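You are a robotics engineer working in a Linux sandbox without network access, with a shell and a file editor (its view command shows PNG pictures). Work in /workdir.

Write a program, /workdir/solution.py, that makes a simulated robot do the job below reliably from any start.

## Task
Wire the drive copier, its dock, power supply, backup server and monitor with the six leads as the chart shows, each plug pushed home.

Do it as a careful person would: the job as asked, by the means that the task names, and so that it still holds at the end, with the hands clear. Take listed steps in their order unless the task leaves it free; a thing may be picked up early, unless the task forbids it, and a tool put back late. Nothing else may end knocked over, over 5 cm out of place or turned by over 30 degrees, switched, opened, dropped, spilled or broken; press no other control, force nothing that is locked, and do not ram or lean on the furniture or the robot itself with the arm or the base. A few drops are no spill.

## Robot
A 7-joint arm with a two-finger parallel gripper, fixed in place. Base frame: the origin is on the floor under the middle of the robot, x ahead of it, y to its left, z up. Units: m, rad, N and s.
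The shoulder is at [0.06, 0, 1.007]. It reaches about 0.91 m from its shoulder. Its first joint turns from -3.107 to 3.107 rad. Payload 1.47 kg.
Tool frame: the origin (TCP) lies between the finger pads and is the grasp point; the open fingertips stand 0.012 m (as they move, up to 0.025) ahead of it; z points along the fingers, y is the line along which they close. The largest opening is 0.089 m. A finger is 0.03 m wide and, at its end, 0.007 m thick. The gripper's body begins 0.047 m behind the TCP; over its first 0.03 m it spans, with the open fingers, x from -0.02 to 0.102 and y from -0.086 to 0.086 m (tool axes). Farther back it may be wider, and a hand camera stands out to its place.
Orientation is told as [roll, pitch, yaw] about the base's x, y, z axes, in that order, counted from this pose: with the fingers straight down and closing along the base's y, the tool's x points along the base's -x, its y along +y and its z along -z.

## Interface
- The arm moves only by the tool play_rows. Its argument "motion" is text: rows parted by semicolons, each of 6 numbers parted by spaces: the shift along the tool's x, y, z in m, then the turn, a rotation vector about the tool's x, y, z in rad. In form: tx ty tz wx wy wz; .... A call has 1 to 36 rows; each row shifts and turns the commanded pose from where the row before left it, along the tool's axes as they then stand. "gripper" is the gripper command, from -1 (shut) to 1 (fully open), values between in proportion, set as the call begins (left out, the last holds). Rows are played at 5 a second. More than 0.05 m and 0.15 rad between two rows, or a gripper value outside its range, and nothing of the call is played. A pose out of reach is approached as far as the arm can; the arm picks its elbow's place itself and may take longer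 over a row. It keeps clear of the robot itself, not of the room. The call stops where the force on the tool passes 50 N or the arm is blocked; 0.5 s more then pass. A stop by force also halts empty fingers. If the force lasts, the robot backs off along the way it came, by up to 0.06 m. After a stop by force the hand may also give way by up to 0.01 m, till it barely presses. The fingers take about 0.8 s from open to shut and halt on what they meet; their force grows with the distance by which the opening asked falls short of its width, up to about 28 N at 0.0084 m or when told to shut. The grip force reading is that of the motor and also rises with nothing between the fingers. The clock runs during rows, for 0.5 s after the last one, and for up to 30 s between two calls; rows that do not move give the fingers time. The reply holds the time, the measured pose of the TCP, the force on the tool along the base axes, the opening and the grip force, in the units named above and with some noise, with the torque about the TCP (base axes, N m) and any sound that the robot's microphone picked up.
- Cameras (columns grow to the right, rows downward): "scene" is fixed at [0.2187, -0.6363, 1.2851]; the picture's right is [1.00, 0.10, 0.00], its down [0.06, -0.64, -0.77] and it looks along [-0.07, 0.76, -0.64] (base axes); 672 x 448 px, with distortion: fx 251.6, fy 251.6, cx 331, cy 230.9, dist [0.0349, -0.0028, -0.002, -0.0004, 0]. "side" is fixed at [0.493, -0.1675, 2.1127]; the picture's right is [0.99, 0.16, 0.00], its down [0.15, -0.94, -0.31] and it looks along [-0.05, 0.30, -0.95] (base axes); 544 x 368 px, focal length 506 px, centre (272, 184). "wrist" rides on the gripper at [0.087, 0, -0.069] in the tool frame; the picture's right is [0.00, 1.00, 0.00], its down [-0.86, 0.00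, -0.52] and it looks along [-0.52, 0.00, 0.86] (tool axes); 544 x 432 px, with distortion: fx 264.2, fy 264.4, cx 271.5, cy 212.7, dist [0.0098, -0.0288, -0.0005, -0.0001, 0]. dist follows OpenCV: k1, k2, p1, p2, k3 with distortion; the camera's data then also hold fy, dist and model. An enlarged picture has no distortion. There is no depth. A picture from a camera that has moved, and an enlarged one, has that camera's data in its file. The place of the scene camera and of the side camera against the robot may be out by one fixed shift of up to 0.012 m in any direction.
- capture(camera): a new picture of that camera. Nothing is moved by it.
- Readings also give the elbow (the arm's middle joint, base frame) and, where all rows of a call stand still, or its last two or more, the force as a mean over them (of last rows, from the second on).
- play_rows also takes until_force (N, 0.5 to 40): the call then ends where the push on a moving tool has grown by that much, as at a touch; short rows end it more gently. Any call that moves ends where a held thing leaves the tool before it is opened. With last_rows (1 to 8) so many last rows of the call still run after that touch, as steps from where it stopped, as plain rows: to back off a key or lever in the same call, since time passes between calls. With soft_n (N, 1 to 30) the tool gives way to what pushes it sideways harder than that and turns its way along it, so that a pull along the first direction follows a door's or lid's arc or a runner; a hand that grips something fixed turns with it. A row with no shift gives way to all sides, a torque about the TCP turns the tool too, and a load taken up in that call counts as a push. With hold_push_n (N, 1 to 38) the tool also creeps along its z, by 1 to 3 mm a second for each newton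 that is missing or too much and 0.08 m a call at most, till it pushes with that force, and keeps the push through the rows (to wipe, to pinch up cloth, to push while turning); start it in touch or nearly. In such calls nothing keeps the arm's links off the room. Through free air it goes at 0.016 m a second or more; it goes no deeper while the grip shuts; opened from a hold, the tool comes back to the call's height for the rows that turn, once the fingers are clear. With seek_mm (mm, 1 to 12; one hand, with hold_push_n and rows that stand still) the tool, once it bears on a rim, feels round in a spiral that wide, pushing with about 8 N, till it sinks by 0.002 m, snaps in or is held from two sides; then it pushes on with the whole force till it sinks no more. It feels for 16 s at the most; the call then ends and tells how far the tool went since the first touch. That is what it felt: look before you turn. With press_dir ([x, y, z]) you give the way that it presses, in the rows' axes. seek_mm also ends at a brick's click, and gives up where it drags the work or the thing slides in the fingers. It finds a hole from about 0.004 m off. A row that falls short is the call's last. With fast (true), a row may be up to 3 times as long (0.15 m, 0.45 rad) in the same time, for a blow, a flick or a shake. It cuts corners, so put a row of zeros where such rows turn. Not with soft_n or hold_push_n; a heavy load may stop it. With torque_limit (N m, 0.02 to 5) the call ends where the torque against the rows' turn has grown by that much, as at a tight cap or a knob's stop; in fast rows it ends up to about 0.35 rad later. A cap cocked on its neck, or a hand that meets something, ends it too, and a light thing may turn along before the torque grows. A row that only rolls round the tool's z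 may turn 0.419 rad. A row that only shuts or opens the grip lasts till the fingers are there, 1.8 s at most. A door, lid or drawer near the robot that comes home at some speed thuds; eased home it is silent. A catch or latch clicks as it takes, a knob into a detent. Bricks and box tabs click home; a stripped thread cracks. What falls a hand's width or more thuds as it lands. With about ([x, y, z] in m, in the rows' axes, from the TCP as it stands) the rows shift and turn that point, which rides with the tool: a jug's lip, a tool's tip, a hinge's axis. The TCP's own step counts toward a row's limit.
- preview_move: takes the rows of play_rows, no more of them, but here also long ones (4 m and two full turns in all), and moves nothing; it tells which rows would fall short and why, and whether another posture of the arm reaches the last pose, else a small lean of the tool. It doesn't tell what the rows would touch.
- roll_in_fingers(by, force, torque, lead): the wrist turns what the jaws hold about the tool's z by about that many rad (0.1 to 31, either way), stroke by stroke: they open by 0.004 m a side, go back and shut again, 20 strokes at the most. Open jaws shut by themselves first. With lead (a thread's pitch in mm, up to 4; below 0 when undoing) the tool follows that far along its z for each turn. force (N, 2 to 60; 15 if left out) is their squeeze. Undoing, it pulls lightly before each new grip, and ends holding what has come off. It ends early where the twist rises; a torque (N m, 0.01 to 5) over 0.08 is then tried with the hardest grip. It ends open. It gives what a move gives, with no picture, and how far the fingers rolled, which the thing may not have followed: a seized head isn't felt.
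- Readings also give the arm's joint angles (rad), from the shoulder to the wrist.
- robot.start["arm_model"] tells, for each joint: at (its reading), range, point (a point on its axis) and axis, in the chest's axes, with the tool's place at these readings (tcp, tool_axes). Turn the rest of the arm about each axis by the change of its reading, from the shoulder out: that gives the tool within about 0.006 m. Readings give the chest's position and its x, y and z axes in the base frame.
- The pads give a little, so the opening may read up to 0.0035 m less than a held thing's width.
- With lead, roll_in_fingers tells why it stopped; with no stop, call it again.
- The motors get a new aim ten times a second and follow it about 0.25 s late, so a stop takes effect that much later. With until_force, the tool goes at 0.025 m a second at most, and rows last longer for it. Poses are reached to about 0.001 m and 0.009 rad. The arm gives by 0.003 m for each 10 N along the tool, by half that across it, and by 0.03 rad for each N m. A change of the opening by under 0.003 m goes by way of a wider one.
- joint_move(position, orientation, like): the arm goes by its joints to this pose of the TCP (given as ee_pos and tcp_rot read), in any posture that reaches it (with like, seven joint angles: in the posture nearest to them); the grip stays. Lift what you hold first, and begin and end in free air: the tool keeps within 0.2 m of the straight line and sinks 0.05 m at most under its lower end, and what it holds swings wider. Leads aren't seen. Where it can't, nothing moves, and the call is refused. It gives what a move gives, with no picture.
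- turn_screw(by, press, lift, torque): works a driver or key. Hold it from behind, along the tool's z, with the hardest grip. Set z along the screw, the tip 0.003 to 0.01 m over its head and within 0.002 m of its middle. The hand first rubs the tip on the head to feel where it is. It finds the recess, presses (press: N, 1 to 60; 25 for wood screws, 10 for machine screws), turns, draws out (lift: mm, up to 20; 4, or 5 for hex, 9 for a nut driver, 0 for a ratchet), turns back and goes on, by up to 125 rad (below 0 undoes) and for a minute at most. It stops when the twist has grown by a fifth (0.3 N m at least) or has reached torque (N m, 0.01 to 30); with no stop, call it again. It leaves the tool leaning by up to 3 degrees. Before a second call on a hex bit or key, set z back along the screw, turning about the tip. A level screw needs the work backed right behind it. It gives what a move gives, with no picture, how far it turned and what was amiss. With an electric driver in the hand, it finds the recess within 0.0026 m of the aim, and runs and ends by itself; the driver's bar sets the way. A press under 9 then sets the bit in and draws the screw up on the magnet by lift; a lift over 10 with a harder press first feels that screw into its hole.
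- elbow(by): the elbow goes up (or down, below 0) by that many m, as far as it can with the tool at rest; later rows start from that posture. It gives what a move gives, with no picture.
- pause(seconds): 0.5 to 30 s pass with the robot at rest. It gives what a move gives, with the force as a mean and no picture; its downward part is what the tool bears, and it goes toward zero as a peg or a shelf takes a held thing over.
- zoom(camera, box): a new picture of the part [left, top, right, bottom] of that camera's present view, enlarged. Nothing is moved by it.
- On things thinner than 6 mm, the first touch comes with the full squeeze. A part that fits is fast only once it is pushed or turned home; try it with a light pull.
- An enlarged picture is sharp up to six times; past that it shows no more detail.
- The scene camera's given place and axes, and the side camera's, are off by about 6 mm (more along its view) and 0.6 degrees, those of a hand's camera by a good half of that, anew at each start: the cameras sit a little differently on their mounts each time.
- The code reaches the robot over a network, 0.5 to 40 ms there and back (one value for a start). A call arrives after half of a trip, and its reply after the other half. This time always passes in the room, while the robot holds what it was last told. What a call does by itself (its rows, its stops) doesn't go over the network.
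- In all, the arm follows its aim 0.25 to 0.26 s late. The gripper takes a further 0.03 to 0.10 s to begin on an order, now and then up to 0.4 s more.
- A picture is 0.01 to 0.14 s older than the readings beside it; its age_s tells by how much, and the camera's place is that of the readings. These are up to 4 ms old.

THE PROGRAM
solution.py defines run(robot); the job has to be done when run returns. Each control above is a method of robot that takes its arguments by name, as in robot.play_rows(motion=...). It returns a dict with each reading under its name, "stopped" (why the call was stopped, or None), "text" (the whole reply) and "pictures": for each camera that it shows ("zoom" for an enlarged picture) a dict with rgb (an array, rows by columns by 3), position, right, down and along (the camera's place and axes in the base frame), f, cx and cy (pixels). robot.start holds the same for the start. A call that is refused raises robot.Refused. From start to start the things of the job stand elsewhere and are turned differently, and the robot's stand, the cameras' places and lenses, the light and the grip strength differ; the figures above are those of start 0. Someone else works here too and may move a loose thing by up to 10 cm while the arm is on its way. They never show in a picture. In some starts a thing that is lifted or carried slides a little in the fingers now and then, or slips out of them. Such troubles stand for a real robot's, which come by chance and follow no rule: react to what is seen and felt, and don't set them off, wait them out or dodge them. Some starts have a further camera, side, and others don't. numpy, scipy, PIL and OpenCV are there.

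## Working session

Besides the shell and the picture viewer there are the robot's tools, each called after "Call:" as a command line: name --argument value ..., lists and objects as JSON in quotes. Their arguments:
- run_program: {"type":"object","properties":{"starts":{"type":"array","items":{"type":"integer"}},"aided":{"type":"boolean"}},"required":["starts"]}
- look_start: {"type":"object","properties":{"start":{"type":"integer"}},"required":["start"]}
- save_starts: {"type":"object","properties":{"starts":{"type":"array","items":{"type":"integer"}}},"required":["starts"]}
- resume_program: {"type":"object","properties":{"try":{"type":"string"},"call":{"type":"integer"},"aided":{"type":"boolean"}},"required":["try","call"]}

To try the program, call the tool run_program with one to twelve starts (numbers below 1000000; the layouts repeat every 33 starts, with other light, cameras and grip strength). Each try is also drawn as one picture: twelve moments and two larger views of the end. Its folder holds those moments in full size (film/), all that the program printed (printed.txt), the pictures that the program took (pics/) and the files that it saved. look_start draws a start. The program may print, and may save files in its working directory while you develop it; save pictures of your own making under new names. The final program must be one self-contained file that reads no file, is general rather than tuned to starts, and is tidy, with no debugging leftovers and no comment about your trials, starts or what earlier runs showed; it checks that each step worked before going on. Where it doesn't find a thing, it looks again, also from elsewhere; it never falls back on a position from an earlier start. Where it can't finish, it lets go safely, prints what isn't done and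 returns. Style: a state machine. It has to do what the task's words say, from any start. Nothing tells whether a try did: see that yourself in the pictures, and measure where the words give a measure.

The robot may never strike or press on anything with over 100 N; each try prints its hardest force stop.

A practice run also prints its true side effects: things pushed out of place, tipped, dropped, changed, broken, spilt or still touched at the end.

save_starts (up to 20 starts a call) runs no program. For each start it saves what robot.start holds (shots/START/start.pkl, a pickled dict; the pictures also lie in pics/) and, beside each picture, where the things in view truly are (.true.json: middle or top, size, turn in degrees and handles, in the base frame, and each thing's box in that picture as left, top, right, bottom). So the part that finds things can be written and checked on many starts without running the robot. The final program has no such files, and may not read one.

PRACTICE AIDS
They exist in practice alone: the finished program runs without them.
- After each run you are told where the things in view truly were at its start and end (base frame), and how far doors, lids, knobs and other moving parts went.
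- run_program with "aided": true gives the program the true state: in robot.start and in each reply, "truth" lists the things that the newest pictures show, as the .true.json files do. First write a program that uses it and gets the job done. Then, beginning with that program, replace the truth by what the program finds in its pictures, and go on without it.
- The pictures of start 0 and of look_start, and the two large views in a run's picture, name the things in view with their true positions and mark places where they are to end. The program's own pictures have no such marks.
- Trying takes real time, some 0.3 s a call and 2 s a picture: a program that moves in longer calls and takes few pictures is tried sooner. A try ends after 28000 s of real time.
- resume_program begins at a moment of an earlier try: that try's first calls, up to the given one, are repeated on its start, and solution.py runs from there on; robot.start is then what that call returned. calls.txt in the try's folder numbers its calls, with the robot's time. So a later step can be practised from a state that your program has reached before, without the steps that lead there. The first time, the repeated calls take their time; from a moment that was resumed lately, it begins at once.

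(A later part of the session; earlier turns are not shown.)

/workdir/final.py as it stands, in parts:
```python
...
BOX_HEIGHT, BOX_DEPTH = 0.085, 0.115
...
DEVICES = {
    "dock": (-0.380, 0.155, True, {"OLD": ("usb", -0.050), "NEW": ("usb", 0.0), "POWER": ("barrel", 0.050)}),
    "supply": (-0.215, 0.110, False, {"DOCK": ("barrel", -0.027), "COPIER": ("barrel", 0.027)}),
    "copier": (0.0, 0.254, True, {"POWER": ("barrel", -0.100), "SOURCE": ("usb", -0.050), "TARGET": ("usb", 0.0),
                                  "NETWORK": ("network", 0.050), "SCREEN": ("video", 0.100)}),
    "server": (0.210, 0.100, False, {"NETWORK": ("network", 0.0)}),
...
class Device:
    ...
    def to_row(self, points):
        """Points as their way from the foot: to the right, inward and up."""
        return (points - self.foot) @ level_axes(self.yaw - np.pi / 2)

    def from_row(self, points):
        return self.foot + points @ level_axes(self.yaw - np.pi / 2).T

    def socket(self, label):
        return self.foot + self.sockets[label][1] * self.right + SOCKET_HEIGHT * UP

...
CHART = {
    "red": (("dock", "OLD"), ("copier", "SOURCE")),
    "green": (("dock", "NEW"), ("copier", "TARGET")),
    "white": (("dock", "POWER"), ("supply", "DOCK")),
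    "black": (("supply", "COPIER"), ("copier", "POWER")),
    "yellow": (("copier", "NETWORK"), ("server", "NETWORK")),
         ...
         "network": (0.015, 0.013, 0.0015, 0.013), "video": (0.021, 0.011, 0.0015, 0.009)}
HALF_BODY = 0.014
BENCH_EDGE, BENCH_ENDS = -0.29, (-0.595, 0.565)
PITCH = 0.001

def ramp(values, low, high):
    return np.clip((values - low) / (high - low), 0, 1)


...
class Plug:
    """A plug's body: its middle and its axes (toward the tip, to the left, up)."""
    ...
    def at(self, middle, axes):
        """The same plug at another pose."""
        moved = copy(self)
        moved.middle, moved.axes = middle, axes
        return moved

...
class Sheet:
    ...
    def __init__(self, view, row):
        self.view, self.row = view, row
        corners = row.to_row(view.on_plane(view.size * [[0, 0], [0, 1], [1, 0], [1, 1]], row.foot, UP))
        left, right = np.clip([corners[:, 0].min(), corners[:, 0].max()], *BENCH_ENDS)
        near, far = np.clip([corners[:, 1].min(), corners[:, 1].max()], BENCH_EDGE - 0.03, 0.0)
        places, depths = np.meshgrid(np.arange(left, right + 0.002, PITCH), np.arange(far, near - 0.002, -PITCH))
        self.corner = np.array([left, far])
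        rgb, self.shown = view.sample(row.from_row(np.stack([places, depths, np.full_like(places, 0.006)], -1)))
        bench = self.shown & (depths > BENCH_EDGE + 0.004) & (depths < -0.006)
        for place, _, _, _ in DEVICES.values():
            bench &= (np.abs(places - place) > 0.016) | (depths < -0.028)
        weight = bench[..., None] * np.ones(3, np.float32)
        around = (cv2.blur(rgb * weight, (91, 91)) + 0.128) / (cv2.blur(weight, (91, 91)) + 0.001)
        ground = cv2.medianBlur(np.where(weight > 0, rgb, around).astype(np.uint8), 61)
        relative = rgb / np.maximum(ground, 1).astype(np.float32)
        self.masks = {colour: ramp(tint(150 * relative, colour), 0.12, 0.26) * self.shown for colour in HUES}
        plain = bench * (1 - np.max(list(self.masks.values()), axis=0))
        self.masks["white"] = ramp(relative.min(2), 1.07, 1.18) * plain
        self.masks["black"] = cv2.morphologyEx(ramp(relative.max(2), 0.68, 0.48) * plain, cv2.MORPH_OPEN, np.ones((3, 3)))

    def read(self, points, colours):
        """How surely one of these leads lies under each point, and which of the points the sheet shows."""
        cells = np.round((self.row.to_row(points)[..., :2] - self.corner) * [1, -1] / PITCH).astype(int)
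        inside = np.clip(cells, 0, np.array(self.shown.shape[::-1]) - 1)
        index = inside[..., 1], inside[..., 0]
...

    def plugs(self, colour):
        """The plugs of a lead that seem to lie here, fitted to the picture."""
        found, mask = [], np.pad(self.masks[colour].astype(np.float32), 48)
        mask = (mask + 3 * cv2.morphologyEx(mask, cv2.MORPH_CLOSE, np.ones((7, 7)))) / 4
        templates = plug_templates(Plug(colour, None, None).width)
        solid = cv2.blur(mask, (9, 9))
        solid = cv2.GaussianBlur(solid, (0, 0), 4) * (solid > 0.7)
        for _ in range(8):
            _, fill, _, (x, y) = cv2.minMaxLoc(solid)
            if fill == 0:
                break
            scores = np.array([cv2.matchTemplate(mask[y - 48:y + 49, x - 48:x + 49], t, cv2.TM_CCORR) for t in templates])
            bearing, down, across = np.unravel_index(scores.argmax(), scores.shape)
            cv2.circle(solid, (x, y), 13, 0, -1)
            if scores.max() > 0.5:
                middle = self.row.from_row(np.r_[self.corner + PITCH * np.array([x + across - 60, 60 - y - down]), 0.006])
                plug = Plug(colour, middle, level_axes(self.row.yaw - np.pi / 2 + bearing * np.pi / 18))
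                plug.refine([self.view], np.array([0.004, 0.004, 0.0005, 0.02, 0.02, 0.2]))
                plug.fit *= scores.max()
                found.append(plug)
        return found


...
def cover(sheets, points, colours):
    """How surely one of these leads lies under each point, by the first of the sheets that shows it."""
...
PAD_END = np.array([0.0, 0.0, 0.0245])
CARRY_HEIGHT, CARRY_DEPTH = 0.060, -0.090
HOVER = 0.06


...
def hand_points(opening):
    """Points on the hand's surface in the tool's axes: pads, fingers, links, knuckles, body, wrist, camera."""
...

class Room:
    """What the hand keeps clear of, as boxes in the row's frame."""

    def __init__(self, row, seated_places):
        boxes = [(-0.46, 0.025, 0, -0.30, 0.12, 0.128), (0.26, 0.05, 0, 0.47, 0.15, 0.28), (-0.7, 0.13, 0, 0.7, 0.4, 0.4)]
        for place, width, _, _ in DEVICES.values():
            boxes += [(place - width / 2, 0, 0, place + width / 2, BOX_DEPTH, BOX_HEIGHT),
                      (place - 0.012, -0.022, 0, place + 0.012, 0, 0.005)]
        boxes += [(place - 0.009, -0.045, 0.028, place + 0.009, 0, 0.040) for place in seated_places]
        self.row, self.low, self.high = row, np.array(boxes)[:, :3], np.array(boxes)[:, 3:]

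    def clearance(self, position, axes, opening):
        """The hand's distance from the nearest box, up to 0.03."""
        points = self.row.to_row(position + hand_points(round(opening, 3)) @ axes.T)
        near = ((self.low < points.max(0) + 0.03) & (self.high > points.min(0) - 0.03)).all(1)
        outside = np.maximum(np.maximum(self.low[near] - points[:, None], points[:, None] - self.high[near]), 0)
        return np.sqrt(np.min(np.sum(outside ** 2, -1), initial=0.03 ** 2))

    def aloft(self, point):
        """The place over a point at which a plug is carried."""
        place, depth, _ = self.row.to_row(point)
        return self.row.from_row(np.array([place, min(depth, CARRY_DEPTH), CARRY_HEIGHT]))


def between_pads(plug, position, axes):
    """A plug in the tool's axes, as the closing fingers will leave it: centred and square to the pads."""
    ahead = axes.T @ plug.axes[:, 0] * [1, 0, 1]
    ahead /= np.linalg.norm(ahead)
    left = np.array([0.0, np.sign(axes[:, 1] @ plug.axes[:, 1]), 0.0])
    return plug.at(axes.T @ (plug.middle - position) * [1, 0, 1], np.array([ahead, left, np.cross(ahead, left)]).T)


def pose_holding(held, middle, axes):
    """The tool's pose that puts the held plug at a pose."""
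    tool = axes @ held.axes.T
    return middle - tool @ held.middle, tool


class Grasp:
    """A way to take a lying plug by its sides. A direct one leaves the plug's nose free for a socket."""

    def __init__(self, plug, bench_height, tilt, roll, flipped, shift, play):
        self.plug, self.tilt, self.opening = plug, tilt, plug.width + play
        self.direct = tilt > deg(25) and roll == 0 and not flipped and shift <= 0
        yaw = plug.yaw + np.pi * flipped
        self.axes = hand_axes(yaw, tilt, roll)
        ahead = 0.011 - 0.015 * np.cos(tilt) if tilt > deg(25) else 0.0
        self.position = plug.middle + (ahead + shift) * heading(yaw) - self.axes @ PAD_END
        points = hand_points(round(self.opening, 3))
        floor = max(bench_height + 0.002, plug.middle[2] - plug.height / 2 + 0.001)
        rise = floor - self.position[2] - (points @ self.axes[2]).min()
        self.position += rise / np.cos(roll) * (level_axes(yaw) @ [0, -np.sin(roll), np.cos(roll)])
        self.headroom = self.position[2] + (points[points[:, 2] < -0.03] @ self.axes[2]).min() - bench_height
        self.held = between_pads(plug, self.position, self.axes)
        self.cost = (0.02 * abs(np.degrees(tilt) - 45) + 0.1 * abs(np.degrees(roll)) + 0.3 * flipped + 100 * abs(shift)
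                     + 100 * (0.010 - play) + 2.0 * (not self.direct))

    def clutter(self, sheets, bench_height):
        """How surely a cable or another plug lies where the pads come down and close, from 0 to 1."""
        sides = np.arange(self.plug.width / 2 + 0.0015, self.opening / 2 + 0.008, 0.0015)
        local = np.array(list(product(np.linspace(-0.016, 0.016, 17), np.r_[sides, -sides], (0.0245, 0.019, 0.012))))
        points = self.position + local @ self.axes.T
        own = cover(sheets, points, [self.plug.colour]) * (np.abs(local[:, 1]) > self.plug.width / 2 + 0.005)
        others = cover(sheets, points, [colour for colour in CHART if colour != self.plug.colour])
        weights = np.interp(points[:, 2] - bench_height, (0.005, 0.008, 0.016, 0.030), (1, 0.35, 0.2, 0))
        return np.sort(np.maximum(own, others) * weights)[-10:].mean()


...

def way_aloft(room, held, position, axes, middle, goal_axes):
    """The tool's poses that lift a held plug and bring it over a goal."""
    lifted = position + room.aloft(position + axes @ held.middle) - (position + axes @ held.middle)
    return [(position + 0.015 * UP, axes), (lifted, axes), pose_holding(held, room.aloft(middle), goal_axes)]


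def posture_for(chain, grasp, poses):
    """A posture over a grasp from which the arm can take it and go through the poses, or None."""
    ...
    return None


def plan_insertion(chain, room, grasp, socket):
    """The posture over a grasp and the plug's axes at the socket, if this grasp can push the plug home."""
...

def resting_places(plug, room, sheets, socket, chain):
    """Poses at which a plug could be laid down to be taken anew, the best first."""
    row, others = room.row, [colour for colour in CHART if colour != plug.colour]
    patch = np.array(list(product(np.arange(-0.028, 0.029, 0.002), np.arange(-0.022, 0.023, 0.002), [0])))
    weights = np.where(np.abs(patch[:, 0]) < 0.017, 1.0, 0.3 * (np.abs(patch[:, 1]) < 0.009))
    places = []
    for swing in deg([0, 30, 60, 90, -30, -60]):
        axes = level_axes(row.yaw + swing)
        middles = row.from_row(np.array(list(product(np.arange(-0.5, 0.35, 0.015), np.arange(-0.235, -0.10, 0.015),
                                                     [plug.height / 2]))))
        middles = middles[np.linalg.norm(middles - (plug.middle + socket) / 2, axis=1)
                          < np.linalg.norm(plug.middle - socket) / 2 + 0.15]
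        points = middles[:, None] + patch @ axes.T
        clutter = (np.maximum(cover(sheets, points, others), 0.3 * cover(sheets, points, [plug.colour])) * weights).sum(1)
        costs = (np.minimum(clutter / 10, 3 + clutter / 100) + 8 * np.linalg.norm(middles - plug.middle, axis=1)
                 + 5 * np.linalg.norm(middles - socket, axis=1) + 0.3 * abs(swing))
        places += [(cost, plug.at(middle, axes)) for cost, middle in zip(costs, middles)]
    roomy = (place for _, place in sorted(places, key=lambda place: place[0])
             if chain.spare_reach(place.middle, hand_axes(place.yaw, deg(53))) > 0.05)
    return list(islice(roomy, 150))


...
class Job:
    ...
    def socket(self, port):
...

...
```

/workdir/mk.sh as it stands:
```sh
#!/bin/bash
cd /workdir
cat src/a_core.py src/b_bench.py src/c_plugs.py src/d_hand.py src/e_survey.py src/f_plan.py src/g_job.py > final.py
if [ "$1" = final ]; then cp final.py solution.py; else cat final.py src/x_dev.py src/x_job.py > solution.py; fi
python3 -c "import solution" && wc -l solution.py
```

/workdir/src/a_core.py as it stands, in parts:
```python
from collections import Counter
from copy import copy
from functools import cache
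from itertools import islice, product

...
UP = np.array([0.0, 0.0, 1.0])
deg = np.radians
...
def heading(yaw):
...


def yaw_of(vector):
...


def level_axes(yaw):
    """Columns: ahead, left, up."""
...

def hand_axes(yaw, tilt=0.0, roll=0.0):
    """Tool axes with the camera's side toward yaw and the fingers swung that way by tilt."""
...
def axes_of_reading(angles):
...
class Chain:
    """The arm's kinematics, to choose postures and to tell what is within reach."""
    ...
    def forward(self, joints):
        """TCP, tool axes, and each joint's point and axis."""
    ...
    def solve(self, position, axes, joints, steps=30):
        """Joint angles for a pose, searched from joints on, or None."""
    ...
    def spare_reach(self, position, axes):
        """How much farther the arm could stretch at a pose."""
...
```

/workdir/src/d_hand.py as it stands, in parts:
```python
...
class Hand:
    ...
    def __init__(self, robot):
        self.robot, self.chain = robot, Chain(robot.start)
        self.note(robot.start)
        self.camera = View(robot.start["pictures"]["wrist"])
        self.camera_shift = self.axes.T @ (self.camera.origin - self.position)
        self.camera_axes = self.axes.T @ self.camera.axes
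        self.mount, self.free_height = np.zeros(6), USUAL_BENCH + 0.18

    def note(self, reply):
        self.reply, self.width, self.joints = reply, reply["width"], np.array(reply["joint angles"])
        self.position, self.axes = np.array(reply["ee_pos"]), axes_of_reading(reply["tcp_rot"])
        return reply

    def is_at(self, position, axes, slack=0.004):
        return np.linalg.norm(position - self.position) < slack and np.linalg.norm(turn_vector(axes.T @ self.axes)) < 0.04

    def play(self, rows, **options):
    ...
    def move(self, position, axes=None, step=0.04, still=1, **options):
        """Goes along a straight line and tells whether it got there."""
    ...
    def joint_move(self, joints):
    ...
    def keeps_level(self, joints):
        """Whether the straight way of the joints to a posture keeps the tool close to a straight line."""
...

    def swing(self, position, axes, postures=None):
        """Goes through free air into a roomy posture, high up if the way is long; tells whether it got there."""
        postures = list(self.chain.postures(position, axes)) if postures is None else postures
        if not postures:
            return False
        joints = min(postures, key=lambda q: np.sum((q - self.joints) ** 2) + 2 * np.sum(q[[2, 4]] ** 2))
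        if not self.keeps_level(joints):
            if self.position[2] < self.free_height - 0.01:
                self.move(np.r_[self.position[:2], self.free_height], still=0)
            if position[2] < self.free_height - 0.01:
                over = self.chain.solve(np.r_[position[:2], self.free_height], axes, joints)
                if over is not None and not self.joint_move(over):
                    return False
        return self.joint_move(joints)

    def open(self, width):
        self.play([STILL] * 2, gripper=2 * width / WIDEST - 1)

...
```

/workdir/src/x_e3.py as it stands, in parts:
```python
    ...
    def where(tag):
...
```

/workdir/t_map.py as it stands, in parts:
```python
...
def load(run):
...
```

View /workdir/v/a.png

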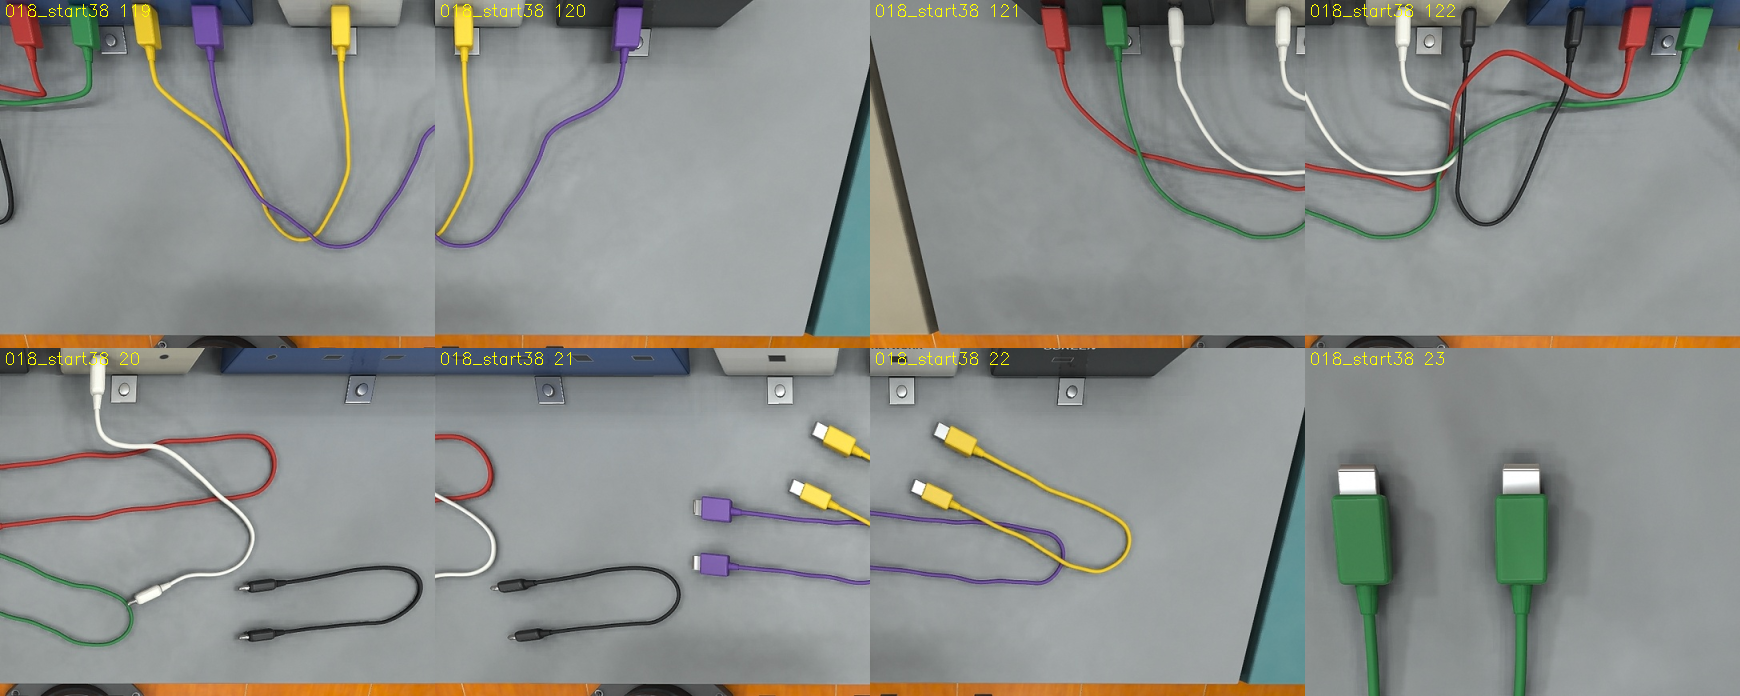

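```bash
cd /workdir && cp -r src src_v1 && python3 - <<'E'
s=open('src/f_plan.py').read()
a=s.index('class Room:'); b=s.index('    def aloft(')
s=s[:a]+'''class Room:
    """What the hand keeps clear of: the devices and seated plugs as boxes in the row's frame, and loose plugs."""

    def __init__(self, row, seated_places, loose):
        boxes = [(-0.46, 0.025, 0, -0.30, 0.12, 0.128), (0.26, 0.05, 0, 0.47, 0.15, 0.28), (-0.7, 0.13, 0, 0.7, 0.4, 0.4)]
        for place, width, _, _ in DEVICES.values():
            boxes += [(place - width / 2, 0, 0, place + width / 2, BOX_DEPTH, BOX_HEIGHT),
                      (place - 0.012, -0.022, 0, place + 0.012, 0, 0.005)]
        boxes += [(place - 0.009, -0.045, 0.028, place + 0.009, 0, 0.040) for place in seated_places]
        self.row, self.low, self.high, self.loose = row, np.array(boxes)[:, :3], np.array(boxes)[:, 3:], loose

    def clearance(self, position, axes, opening):
        """The hand's distance from the nearest thing, up to 0.03."""
        points = position + hand_points(round(opening, 3)) @ axes.T
        local = self.row.to_row(points)
        near = ((self.low < local.max(0) + 0.03) & (self.high > local.min(0) - 0.03)).all(1)
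        gaps = [np.maximum(self.low[near] - local[:, None], local[:, None] - self.high[near]).reshape(-1, 3)]
        gaps += [np.abs((points - plug.middle) @ plug.axes) - [HALF_BODY + 0.003, plug.width / 2 - 0.001, plug.height / 2]
                 for plug in self.loose if np.linalg.norm(plug.middle - position) < 0.1]
        return np.sqrt(np.min(np.sum(np.maximum(np.concatenate(gaps), 0) ** 2, -1), initial=0.03 ** 2))

'''+s[b:]
a=s.index('class Grasp:'); b=s.index('def way_aloft')
s=s[:a]+'''Style = namedtuple("Style", "cost direct tilt skew roll flipped along play")


def pad_lead(tilt):
    """How far the middle of the pads' hold on a lying plug is ahead of the middle of their ends."""
    return 0.003 / np.tan(tilt) - 0.003 * np.tan(tilt) - 0.015 * np.cos(tilt) if tilt > deg(25) else -0.015 * tilt


def plug_styles():
    """The ways to hold a plug, the plainest first. A direct one leaves its nose free for a socket."""
    styles = []
    for tilt, skew, roll, flipped, play in product((45, 38, 30, 53, 60, 15, 0, -15), (0, 12, -12, 24, -24, 40, -40),
                                                   (0, 8, -8), (False, True), (0.010, 0.006)):
        if roll and (abs(skew) == 12 or tilt in (38, 53)):
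            continue
        cost = 0.02 * abs(tilt - 45) + 0.045 * abs(skew) + 0.2 * abs(roll) + 0.3 * flipped + 100 * (0.010 - play)
        holds = [(False, along, 2.0 + 60 * abs(along)) for along in ((0.0,) if skew else (0.0, -0.007, 0.007))]
        if tilt > 25 and abs(skew) < 30 and not roll and not flipped:
            foremost = 0.011 - 0.015 * np.cos(deg(tilt)) + pad_lead(deg(tilt))
            holds += [(True, foremost, 0.0), (True, foremost - 0.003, 0.4)]
        styles += [Style(cost + extra, direct, *deg([tilt, skew, roll]), flipped, along, play) for direct, along, extra in holds]
    return sorted(styles)


PLUG_STYLES = plug_styles()
CABLE_STYLES = sorted(Style(0.01 * abs(tilt - 15), False, deg(tilt), 0, 0, flipped, 0, 0.011)
                      for tilt in (15, 0, 30, 45, -15) for flipped in (False, True))


class Grasp:
    """A way to take a lying plug, or a stretch of cable, by its sides."""

    def __init__(self, plug, style, bench_height):
        self.plug, self.style, self.cost = plug, style, style.cost
        self.opening = plug.width * np.cos(style.skew) + 2 * HALF_BODY * abs(np.sin(style.skew)) + style.play
        yaw = plug.yaw + style.skew + np.pi * style.flipped
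        self.axes = hand_axes(yaw, style.tilt, style.roll)
        self.position = plug.middle + style.along * plug.axes[:, 0] - pad_lead(style.tilt) * heading(yaw) - self.axes @ PAD_END
        points = hand_points(round(self.opening, 3))
        floor = max(bench_height + 0.0015, plug.middle[2] - plug.height / 2 + 0.0005)
        rise = floor - self.position[2] - (points @ self.axes[2]).min()
        self.position += rise / np.cos(style.roll) * (level_axes(yaw) @ [0, -np.sin(style.roll), np.cos(style.roll)])
        self.headroom = self.position[2] + (points[points[:, 2] < -0.03] @ self.axes[2]).min() - bench_height
        self.held = between_pads(plug, self.position, self.axes, style.along)

    def clutter(self, sheets, bench_height):
        """How surely a cable lies where the pads come down and close, from 0 to 1."""
        sides = np.arange(self.plug.width / 2 + 0.0015, self.opening / 2 + 0.008, 0.0015)
        local = np.array(list(product(np.linspace(-0.016, 0.016, 17), np.r_[sides, -sides], (0.0245, 0.019, 0.012))))
        points = self.position + local @ self.axes.T
        aside = np.abs((points - self.plug.middle) @ self.plug.axes[:, 1]) - self.plug.width / 2
        own = cover(sheets, points, [self.plug.colour]) * (aside > 0.005)
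        others = cover(sheets, points, other_leads(self.plug.colour)) * (aside > 0.001)
        weights = np.interp(points[:, 2] - bench_height, (0.005, 0.008, 0.016, 0.030), (1, 0.35, 0.2, 0))
        return np.sort(np.maximum(own, others) * weights)[-10:].mean()


def grasps(plug, styles, room, sheets, failed, limit):
    """Yields the grasps for which the hand has room, the best first, up to a cost."""
    bench_height, waiting = room.row.foot[2], []
    rolls = room.row.to_row(plug.middle)[1] > -0.08
    for index, style in enumerate(takewhile(lambda style: style.cost <= limit, styles)):
        while waiting and waiting[0][0] <= style.cost:
            yield heappop(waiting)[2]
        if style.roll and not rolls:
            continue
        grasp = Grasp(plug, style, bench_height)
        clearance = room.clearance(grasp.position, grasp.axes, grasp.opening)
        if clearance > 0.0025 and grasp.headroom > 0.018:
            grasp.cost += 150 * max(0.008 - clearance, 0) + 5 * grasp.clutter(sheets, bench_height)
            grasp.cost += sum(2 * np.exp(-np.linalg.norm(grasp.position - position) / 0.008) for position in failed)
            heappush(waiting, (grasp.cost, index, grasp))
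    yield from (grasp for cost, _, grasp in sorted(waiting) if cost <= limit)


'''+s[b:]
a=s.index('def between_pads'); b=s.index('def pose_holding')
s=s[:a]+'''def between_pads(plug, position, axes, along=0.0):
    """A plug in the tool's axes, as pads that close on it at a place along it will leave it: centred and square."""
    ahead = axes.T @ plug.axes[:, 0] * [1, 0, 1]
    ahead /= np.linalg.norm(ahead)
    left = np.array([0.0, np.sign(axes[:, 1] @ plug.axes[:, 1]), 0.0])
    hold = axes.T @ (plug.middle + along * plug.axes[:, 0] - position) * [1, 0, 1]
    return plug.at(hold - along * ahead, np.array([ahead, left, np.cross(ahead, left)]).T)


'''+s[b:]
a=s.index('def resting_places')
s=s[:a]+'''def crowding(plug, middles, axes, room, sheets):
    """How hard it would be to take a plug that lay at each of these places."""
    patch = np.array(list(product(np.arange(-0.028, 0.029, 0.002), np.arange(-0.022, 0.023, 0.002), [0])))
    weights = np.where(np.abs(patch[:, 0]) < 0.017, 1.0, 0.3 * (np.abs(patch[:, 1]) < 0.009))
    points = middles[:, None] + patch @ axes.T
    clutter = np.maximum(cover(sheets, points, other_leads(plug.colour)), 0.15 * cover(sheets, points, [plug.colour])) @ weights
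    depths = room.row.to_row(middles)[:, 1]
    return (np.minimum(clutter / 10, 3 + clutter / 100) + 100 * np.maximum(depths + 0.10, 0) + 100 * np.maximum(-0.235 - depths, 0)
            + sum(6 * ramp(np.linalg.norm(middles - other.middle, axis=1), 0.06, 0.035) for other in room.loose))


def resting_places(chain, room, sheets, plug, socket):
    """Poses at which a plug could be laid down to be taken anew, the best first."""
    middles = room.row.from_row(np.array(list(product(np.arange(-0.5, 0.35, 0.015), np.arange(-0.235, -0.10, 0.015),
                                                      [plug.height / 2]))))
    middles = middles[np.linalg.norm(middles - (plug.middle + socket) / 2, axis=1) < np.linalg.norm(plug.middle - socket) / 2 + 0.15]
    ways = 8 * np.linalg.norm(middles - plug.middle, axis=1) + 5 * np.linalg.norm(middles - socket, axis=1)
    places = []
    for swing in deg([0, 30, 60, 90, -30, -60]):
        axes = level_axes(room.row.yaw + swing)
        costs = crowding(plug, middles, axes, room, sheets) + ways + 0.3 * abs(swing)
        places += [(cost, plug.at(middle, axes)) for cost, middle in zip(costs, middles)]
    roomy = (place for _, place in sorted(places, key=lambda place: place[0])
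             if min(chain.spare_reach(place.middle, hand_axes(place.yaw + swing, deg(53))) for swing in (0, 0.4)) > 0.03)
    return list(islice(roomy, 150))


def plan_regrasp(chain, room, grasp, places, socket):
    """The posture over a grasp and a resting place from which the plug can go to its socket, or None."""
    styles = [style for style in PLUG_STYLES if style.direct and style.skew == 0 and style.cost < 0.35]
    refused = []
    for place in places:
        down = pose_holding(grasp.held, place.middle, place.axes)
        if chain.spare_reach(*down) < 0.01 or any(
                place.yaw == other.yaw and np.linalg.norm(place.middle - other.middle) < 0.06 for other in refused):
            continue
        way = way_aloft(room, grasp.held, grasp.position, grasp.axes, place.middle, place.axes) + [down]
        joints = posture_for(chain, grasp, way) if room.clearance(*down, grasp.opening) > 0.008 else None
        if joints is not None and any(plan_insertion(chain, room, Grasp(place, style, room.row.foot[2]), socket) for style in styles):
            return joints, place
        refused.append(place)
        if len(refused) > 5:
            break
    return None


Plan = namedtuple("Plan", "grasp joints socket_axes place pull", defaults=[None] * 3)


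def plan_grasp(chain, room, sheets, plug, socket, failed, limit):
    """How to take a plug to its socket or else to a resting place, or None."""
    places, hopeless = None, set()
    for grasp in grasps(plug, PLUG_STYLES, room, sheets, failed, limit):
        kind = grasp.style[1:6]
        if kind in hopeless or chain.spare_reach(grasp.position, grasp.axes) < 0.005:
            continue
        hopeless.add(kind)
        if grasp.style.direct:
            found = plan_insertion(chain, room, grasp, socket)
            if found is not None:
                return Plan(grasp, found[0], socket_axes=found[1])
        elif posture_for(chain, grasp, []) is not None:
            places = resting_places(chain, room, sheets, plug, socket) if places is None else places
            found = plan_regrasp(chain, room, grasp, places, socket)
            if found is not None:
                return Plan(grasp, found[0], place=found[1])
    return None


def trailing(point, handle, pulls):
    """Where a point of a lead comes to as the cable is pulled along the bench from a handle."""
    length = np.linalg.norm(point - handle)
    towed = np.tile(point, (len(pulls), 1))
    for part in np.linspace(0.1, 1, 10):
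        slack = towed - handle - part * pulls
        towed = handle + part * pulls + slack * np.minimum(length / np.linalg.norm(slack, axis=1), 1)[:, None]
    return towed + np.exp(-length / 0.05) * (point + pulls - towed)


def plan_pull(chain, room, sheets, plug, socket, failed):
    """How to draw a plug that can't be taken into the open by its cable, or None."""
    cable = max((sheet.trace(plug) for sheet in sheets), key=len)
    pulls = np.array([length * heading(yaw) for length in (0.05, 0.08, 0.11) for yaw in np.arange(16) * np.pi / 8])
    options = []
    for index in range(4, len(cable) - 2):
        stretch = plug.at(cable[index], level_axes(yaw_of(cable[index - 2] - cable[index + 2])))
        stretch.width = stretch.height = CABLE
        if room.row.to_row(stretch.middle)[1] < BENCH_EDGE + 0.012:
            continue
        ends = trailing(plug.middle, stretch.middle, pulls)
        costs = (crowding(plug, ends, plug.axes, room, sheets) + 5 * np.linalg.norm(ends - socket, axis=1) + 0.06 * index
                 + 3 * ramp(np.linalg.norm(ends - plug.middle, axis=1), 0.04, 0.015) + 1.0 * ramp(pulls @ stretch.axes[:, 0], 0, 0.05)
                 + 100 * np.maximum(BENCH_EDGE + 0.03 - room.row.to_row(stretch.middle + pulls)[:, 1], 0))
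        options += [(grasp.cost + costs[best], grasp, pulls[best])
                    for grasp in grasps(stretch, CABLE_STYLES, room, sheets, failed, 6) for best in np.argsort(costs)[:4]]
    for _, grasp, pull in sorted(options, key=lambda option: option[0]):
        end = grasp.position + pull, grasp.axes
        if min(chain.spare_reach(grasp.position, grasp.axes), chain.spare_reach(*end)) > 0.005 and all(
                room.clearance(grasp.position + part * pull + lift * UP, grasp.axes, grasp.opening) > 0.0025
                for part, lift in ((0.25, DRAG_HEIGHT), (0.5, DRAG_HEIGHT), (0.75, DRAG_HEIGHT), (1, 0))):
            joints = posture_for(chain, grasp, [end])
            if joints is not None:
                return Plan(grasp, joints, pull=pull)
    return None
'''
s=s.replace("HOVER = 0.06\n","HOVER, DRAG_HEIGHT = 0.06, 0.015\n")
open('src/f_plan.py','w').write(s)

s=open('src/a_core.py').read()
s=s.replace("import Counter","import Counter, namedtuple").replace("import islice, product","import islice, product, takewhile").replace("from itertools","from heapq import heappop, heappush\nfrom itertools")
open('src/a_core.py','w').write(s)

s=open('src/c_plugs.py').read()
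s=s.replace("HALF_BODY = 0.014\n","HALF_BODY, CABLE = 0.014, 0.004\n")
s=s.replace('''def ramp(''','''def other_leads(colour):
    return [other for other in CHART if other != colour]


def ramp(''')
s=s.replace('''        plain = bench * (1 - np.max(list(self.masks.values()), axis=0))
''','''        plain = (bench | self.shown & (depths < BENCH_EDGE + 0.005)) * (1 - np.max(list(self.masks.values()), axis=0))
''')
s=s.replace('''    def plugs(self, colour):''','''    def trace(self, plug):
        """Points 5 mm apart along the cable behind a plug, as far as this sheet shows it, up to 0.22 m."""
        points, yaw, gap = [plug.middle - 0.018 * plug.axes[:, 0]], plug.yaw + np.pi, 0
        swings = deg(np.arange(-40, 41, 5))
        feeler = np.array(list(product((0.004, 0.007, 0.010, 0.013), (-0.0015, 0, 0.0015), [0])))
        while len(points) < 45 and gap < 4:
            probes = points[-1] + np.array([feeler @ level_axes(yaw + swing).T for swing in swings])
            own, others = (np.mean(np.prod(self.read(probes, colours), axis=0), axis=1)
                           for colours in ([plug.colour], other_leads(plug.colour)))
            best = np.argmax(own + 0.15 * others - 0.2 * np.abs(swings))
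            yaw, gap = yaw + swings[best], gap + 1 if own[best] < 0.35 else 0
            points.append(points[-1] + 0.005 * heading(yaw))
        points = np.array(points[:len(points) - gap])
        points[:, 2] = self.row.foot[2] + CABLE / 2
        return points

    def outermost(self, colour):
        """The place at which a lead comes nearest to the bench's edge, as a plug that points outward; or None."""
        rows = max(int((self.corner[1] - BENCH_EDGE - 0.006) / PITCH), 1)
        count, labels, sizes, _ = cv2.connectedComponentsWithStats((self.masks[colour][:rows] > 0.7).astype(np.uint8))
        down, across = np.nonzero(np.isin(labels, [label for label in range(1, count) if sizes[label, cv2.CC_STAT_AREA] > 120]))
        if len(down) == 0:
            return None
        point = self.row.from_row(np.r_[self.corner + PITCH * np.array([across[-1], -down[-1]]), 0.006])
        ends = [Plug(colour, point + 0.018 * heading(yaw), level_axes(yaw)) for yaw in self.row.yaw + deg([180, 130, 230, 90, 270])]
        return max(ends, key=lambda end: len(self.trace(end)))

    def plugs(self, colour):''')
open('src/c_plugs.py','w').write(s)

s=open('src/d_hand.py').read()
a=s.index('    def swing('); b=s.index('    def open(')
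s=s[:a]+'''    def rise(self, height):
        if self.position[2] < height - 0.01:
            self.move(np.r_[self.position[:2], height], still=0)

    def swing_to(self, joints, height):
        """Goes into a posture, at a height unless the way is short and level; tells whether it got there."""
        position, axes = self.chain.forward(joints)[:2]
        if not self.keeps_level(joints):
            self.rise(height)
            over = self.chain.solve(np.r_[position[:2], height], axes, joints) if position[2] < height - 0.01 else None
            if over is not None and not self.joint_move(over):
                return False
        return self.joint_move(joints)

    def swing(self, position, axes, postures=None):
        """Goes through free air to a pose, in a roomy posture; tells whether it got there."""
        postures = list(self.chain.postures(position, axes)) if postures is None else postures
        postures = sorted(postures, key=lambda q: np.sum((q - self.joints) ** 2) + 2 * np.sum(q[[2, 4]] ** 2))
        if any(self.swing_to(joints, self.free_height) for joints in postures[:4]):
            return True
        between = (self.position + position) / 2 - self.chain.shoulder
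        rest = np.array([yaw_of(between), 0.0, 0.0, 2.0, 0.0, 1.0, 0.0])
        return bool(postures) and self.swing_to(rest, self.free_height) and self.swing_to(postures[0], self.free_height)

'''+s[b:]
s=s.replace('''        self.robot, self.chain = robot, Chain(robot.start)
''','''        self.robot, self.chain, self.heard_pop = robot, Chain(robot.start), False
''').replace('''axes_of_reading(reply["tcp_rot"])
        return reply''','''axes_of_reading(reply["tcp_rot"])
        self.heard_pop |= self.heard("pop")
        return reply

    def heard(self, sound):
        return any(line.startswith("heard") and sound in line for line in self.reply.get("text", "").splitlines())''')
open('src/d_hand.py','w').write(s)
E
export OMP_NUM_THREADS=1 OPENBLAS_NUM_THREADS=1; ./mk.sh; python3 - <<'E'
import pickle
exec(open('/workdir/final.py').read())
st=pickle.load(open('/workdir/shots/1/start.pkl','rb')); ch=Chain(st)
for q in ([0,0,0,2,0,1,0],[0.5,0,0,2,0,0.9,0],[0,0.1,0,1.9,0,0.8,0]):
    p,A=ch.forward(np.array(q,float))[:2]; print(p.round(3),A.round(2).T)
print(len(PLUG_STYLES),[s for s in PLUG_STYLES if s.direct and s.skew==0 and s.cost<0.35], ch.range.round(2).tolist())
E
```

```text
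1376 solution.py
[ 0.566 -0.     0.994] [[ 0.99 -0.    0.14]
 [-0.   -1.    0.  ]
 [ 0.14 -0.   -0.99]]
[0.524 0.254 1.006] [[ 0.85  0.47  0.24]
 [ 0.48 -0.88 -0.  ]
 [ 0.21  0.11 -0.97]]
[ 0.639 -0.     1.014] [[ 0.94 -0.    0.33]
 [-0.   -1.    0.  ]
 [ 0.33 -0.   -0.94]]
724 [Style(cost=0.0, direct=True, tilt=np.float64(0.7853981633974483), skew=np.float64(0.0), roll=np.float64(0.0), flipped=False, along=np.float64(-0.010213203435596428), play=0.01), Style(cost=0.14, direct=True, tilt=np.float64(0.6632251157578453), skew=np.float64(0.0), roll=np.float64(0.0), flipped=False, along=np.float64(-0.011144354591142573), play=0.01), Style(cost=0.16, direct=True, tilt=np.float64(0.9250245035569946), skew=np.float64(0.0), roll=np.float64(0.0), flipped=False, along=np.float64(-0.008774923009114297), play=0.01), Style(cost=0.3, direct=True, tilt=np.float64(0.5235987755982988), skew=np.float64(0.0), roll=np.float64(0.0), flipped=False, along=np.float64(-0.011516660498395405), play=0.01), Style(cost=0.3, direct=True, tilt=np.float64(1.0471975511965976), skew=np.float64(0.0), roll=np.float64(0.0), flipped=False, along=np.float64(-0.007464101615137756), play=0.01)] [[-3.05, 3.05], [-2.02, 2.06], [-3.05, 3.05], [-0.05, 3.16], [-3.05, 3.05], [-1.66, 3.11], [-3.05, 3.05]]
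```

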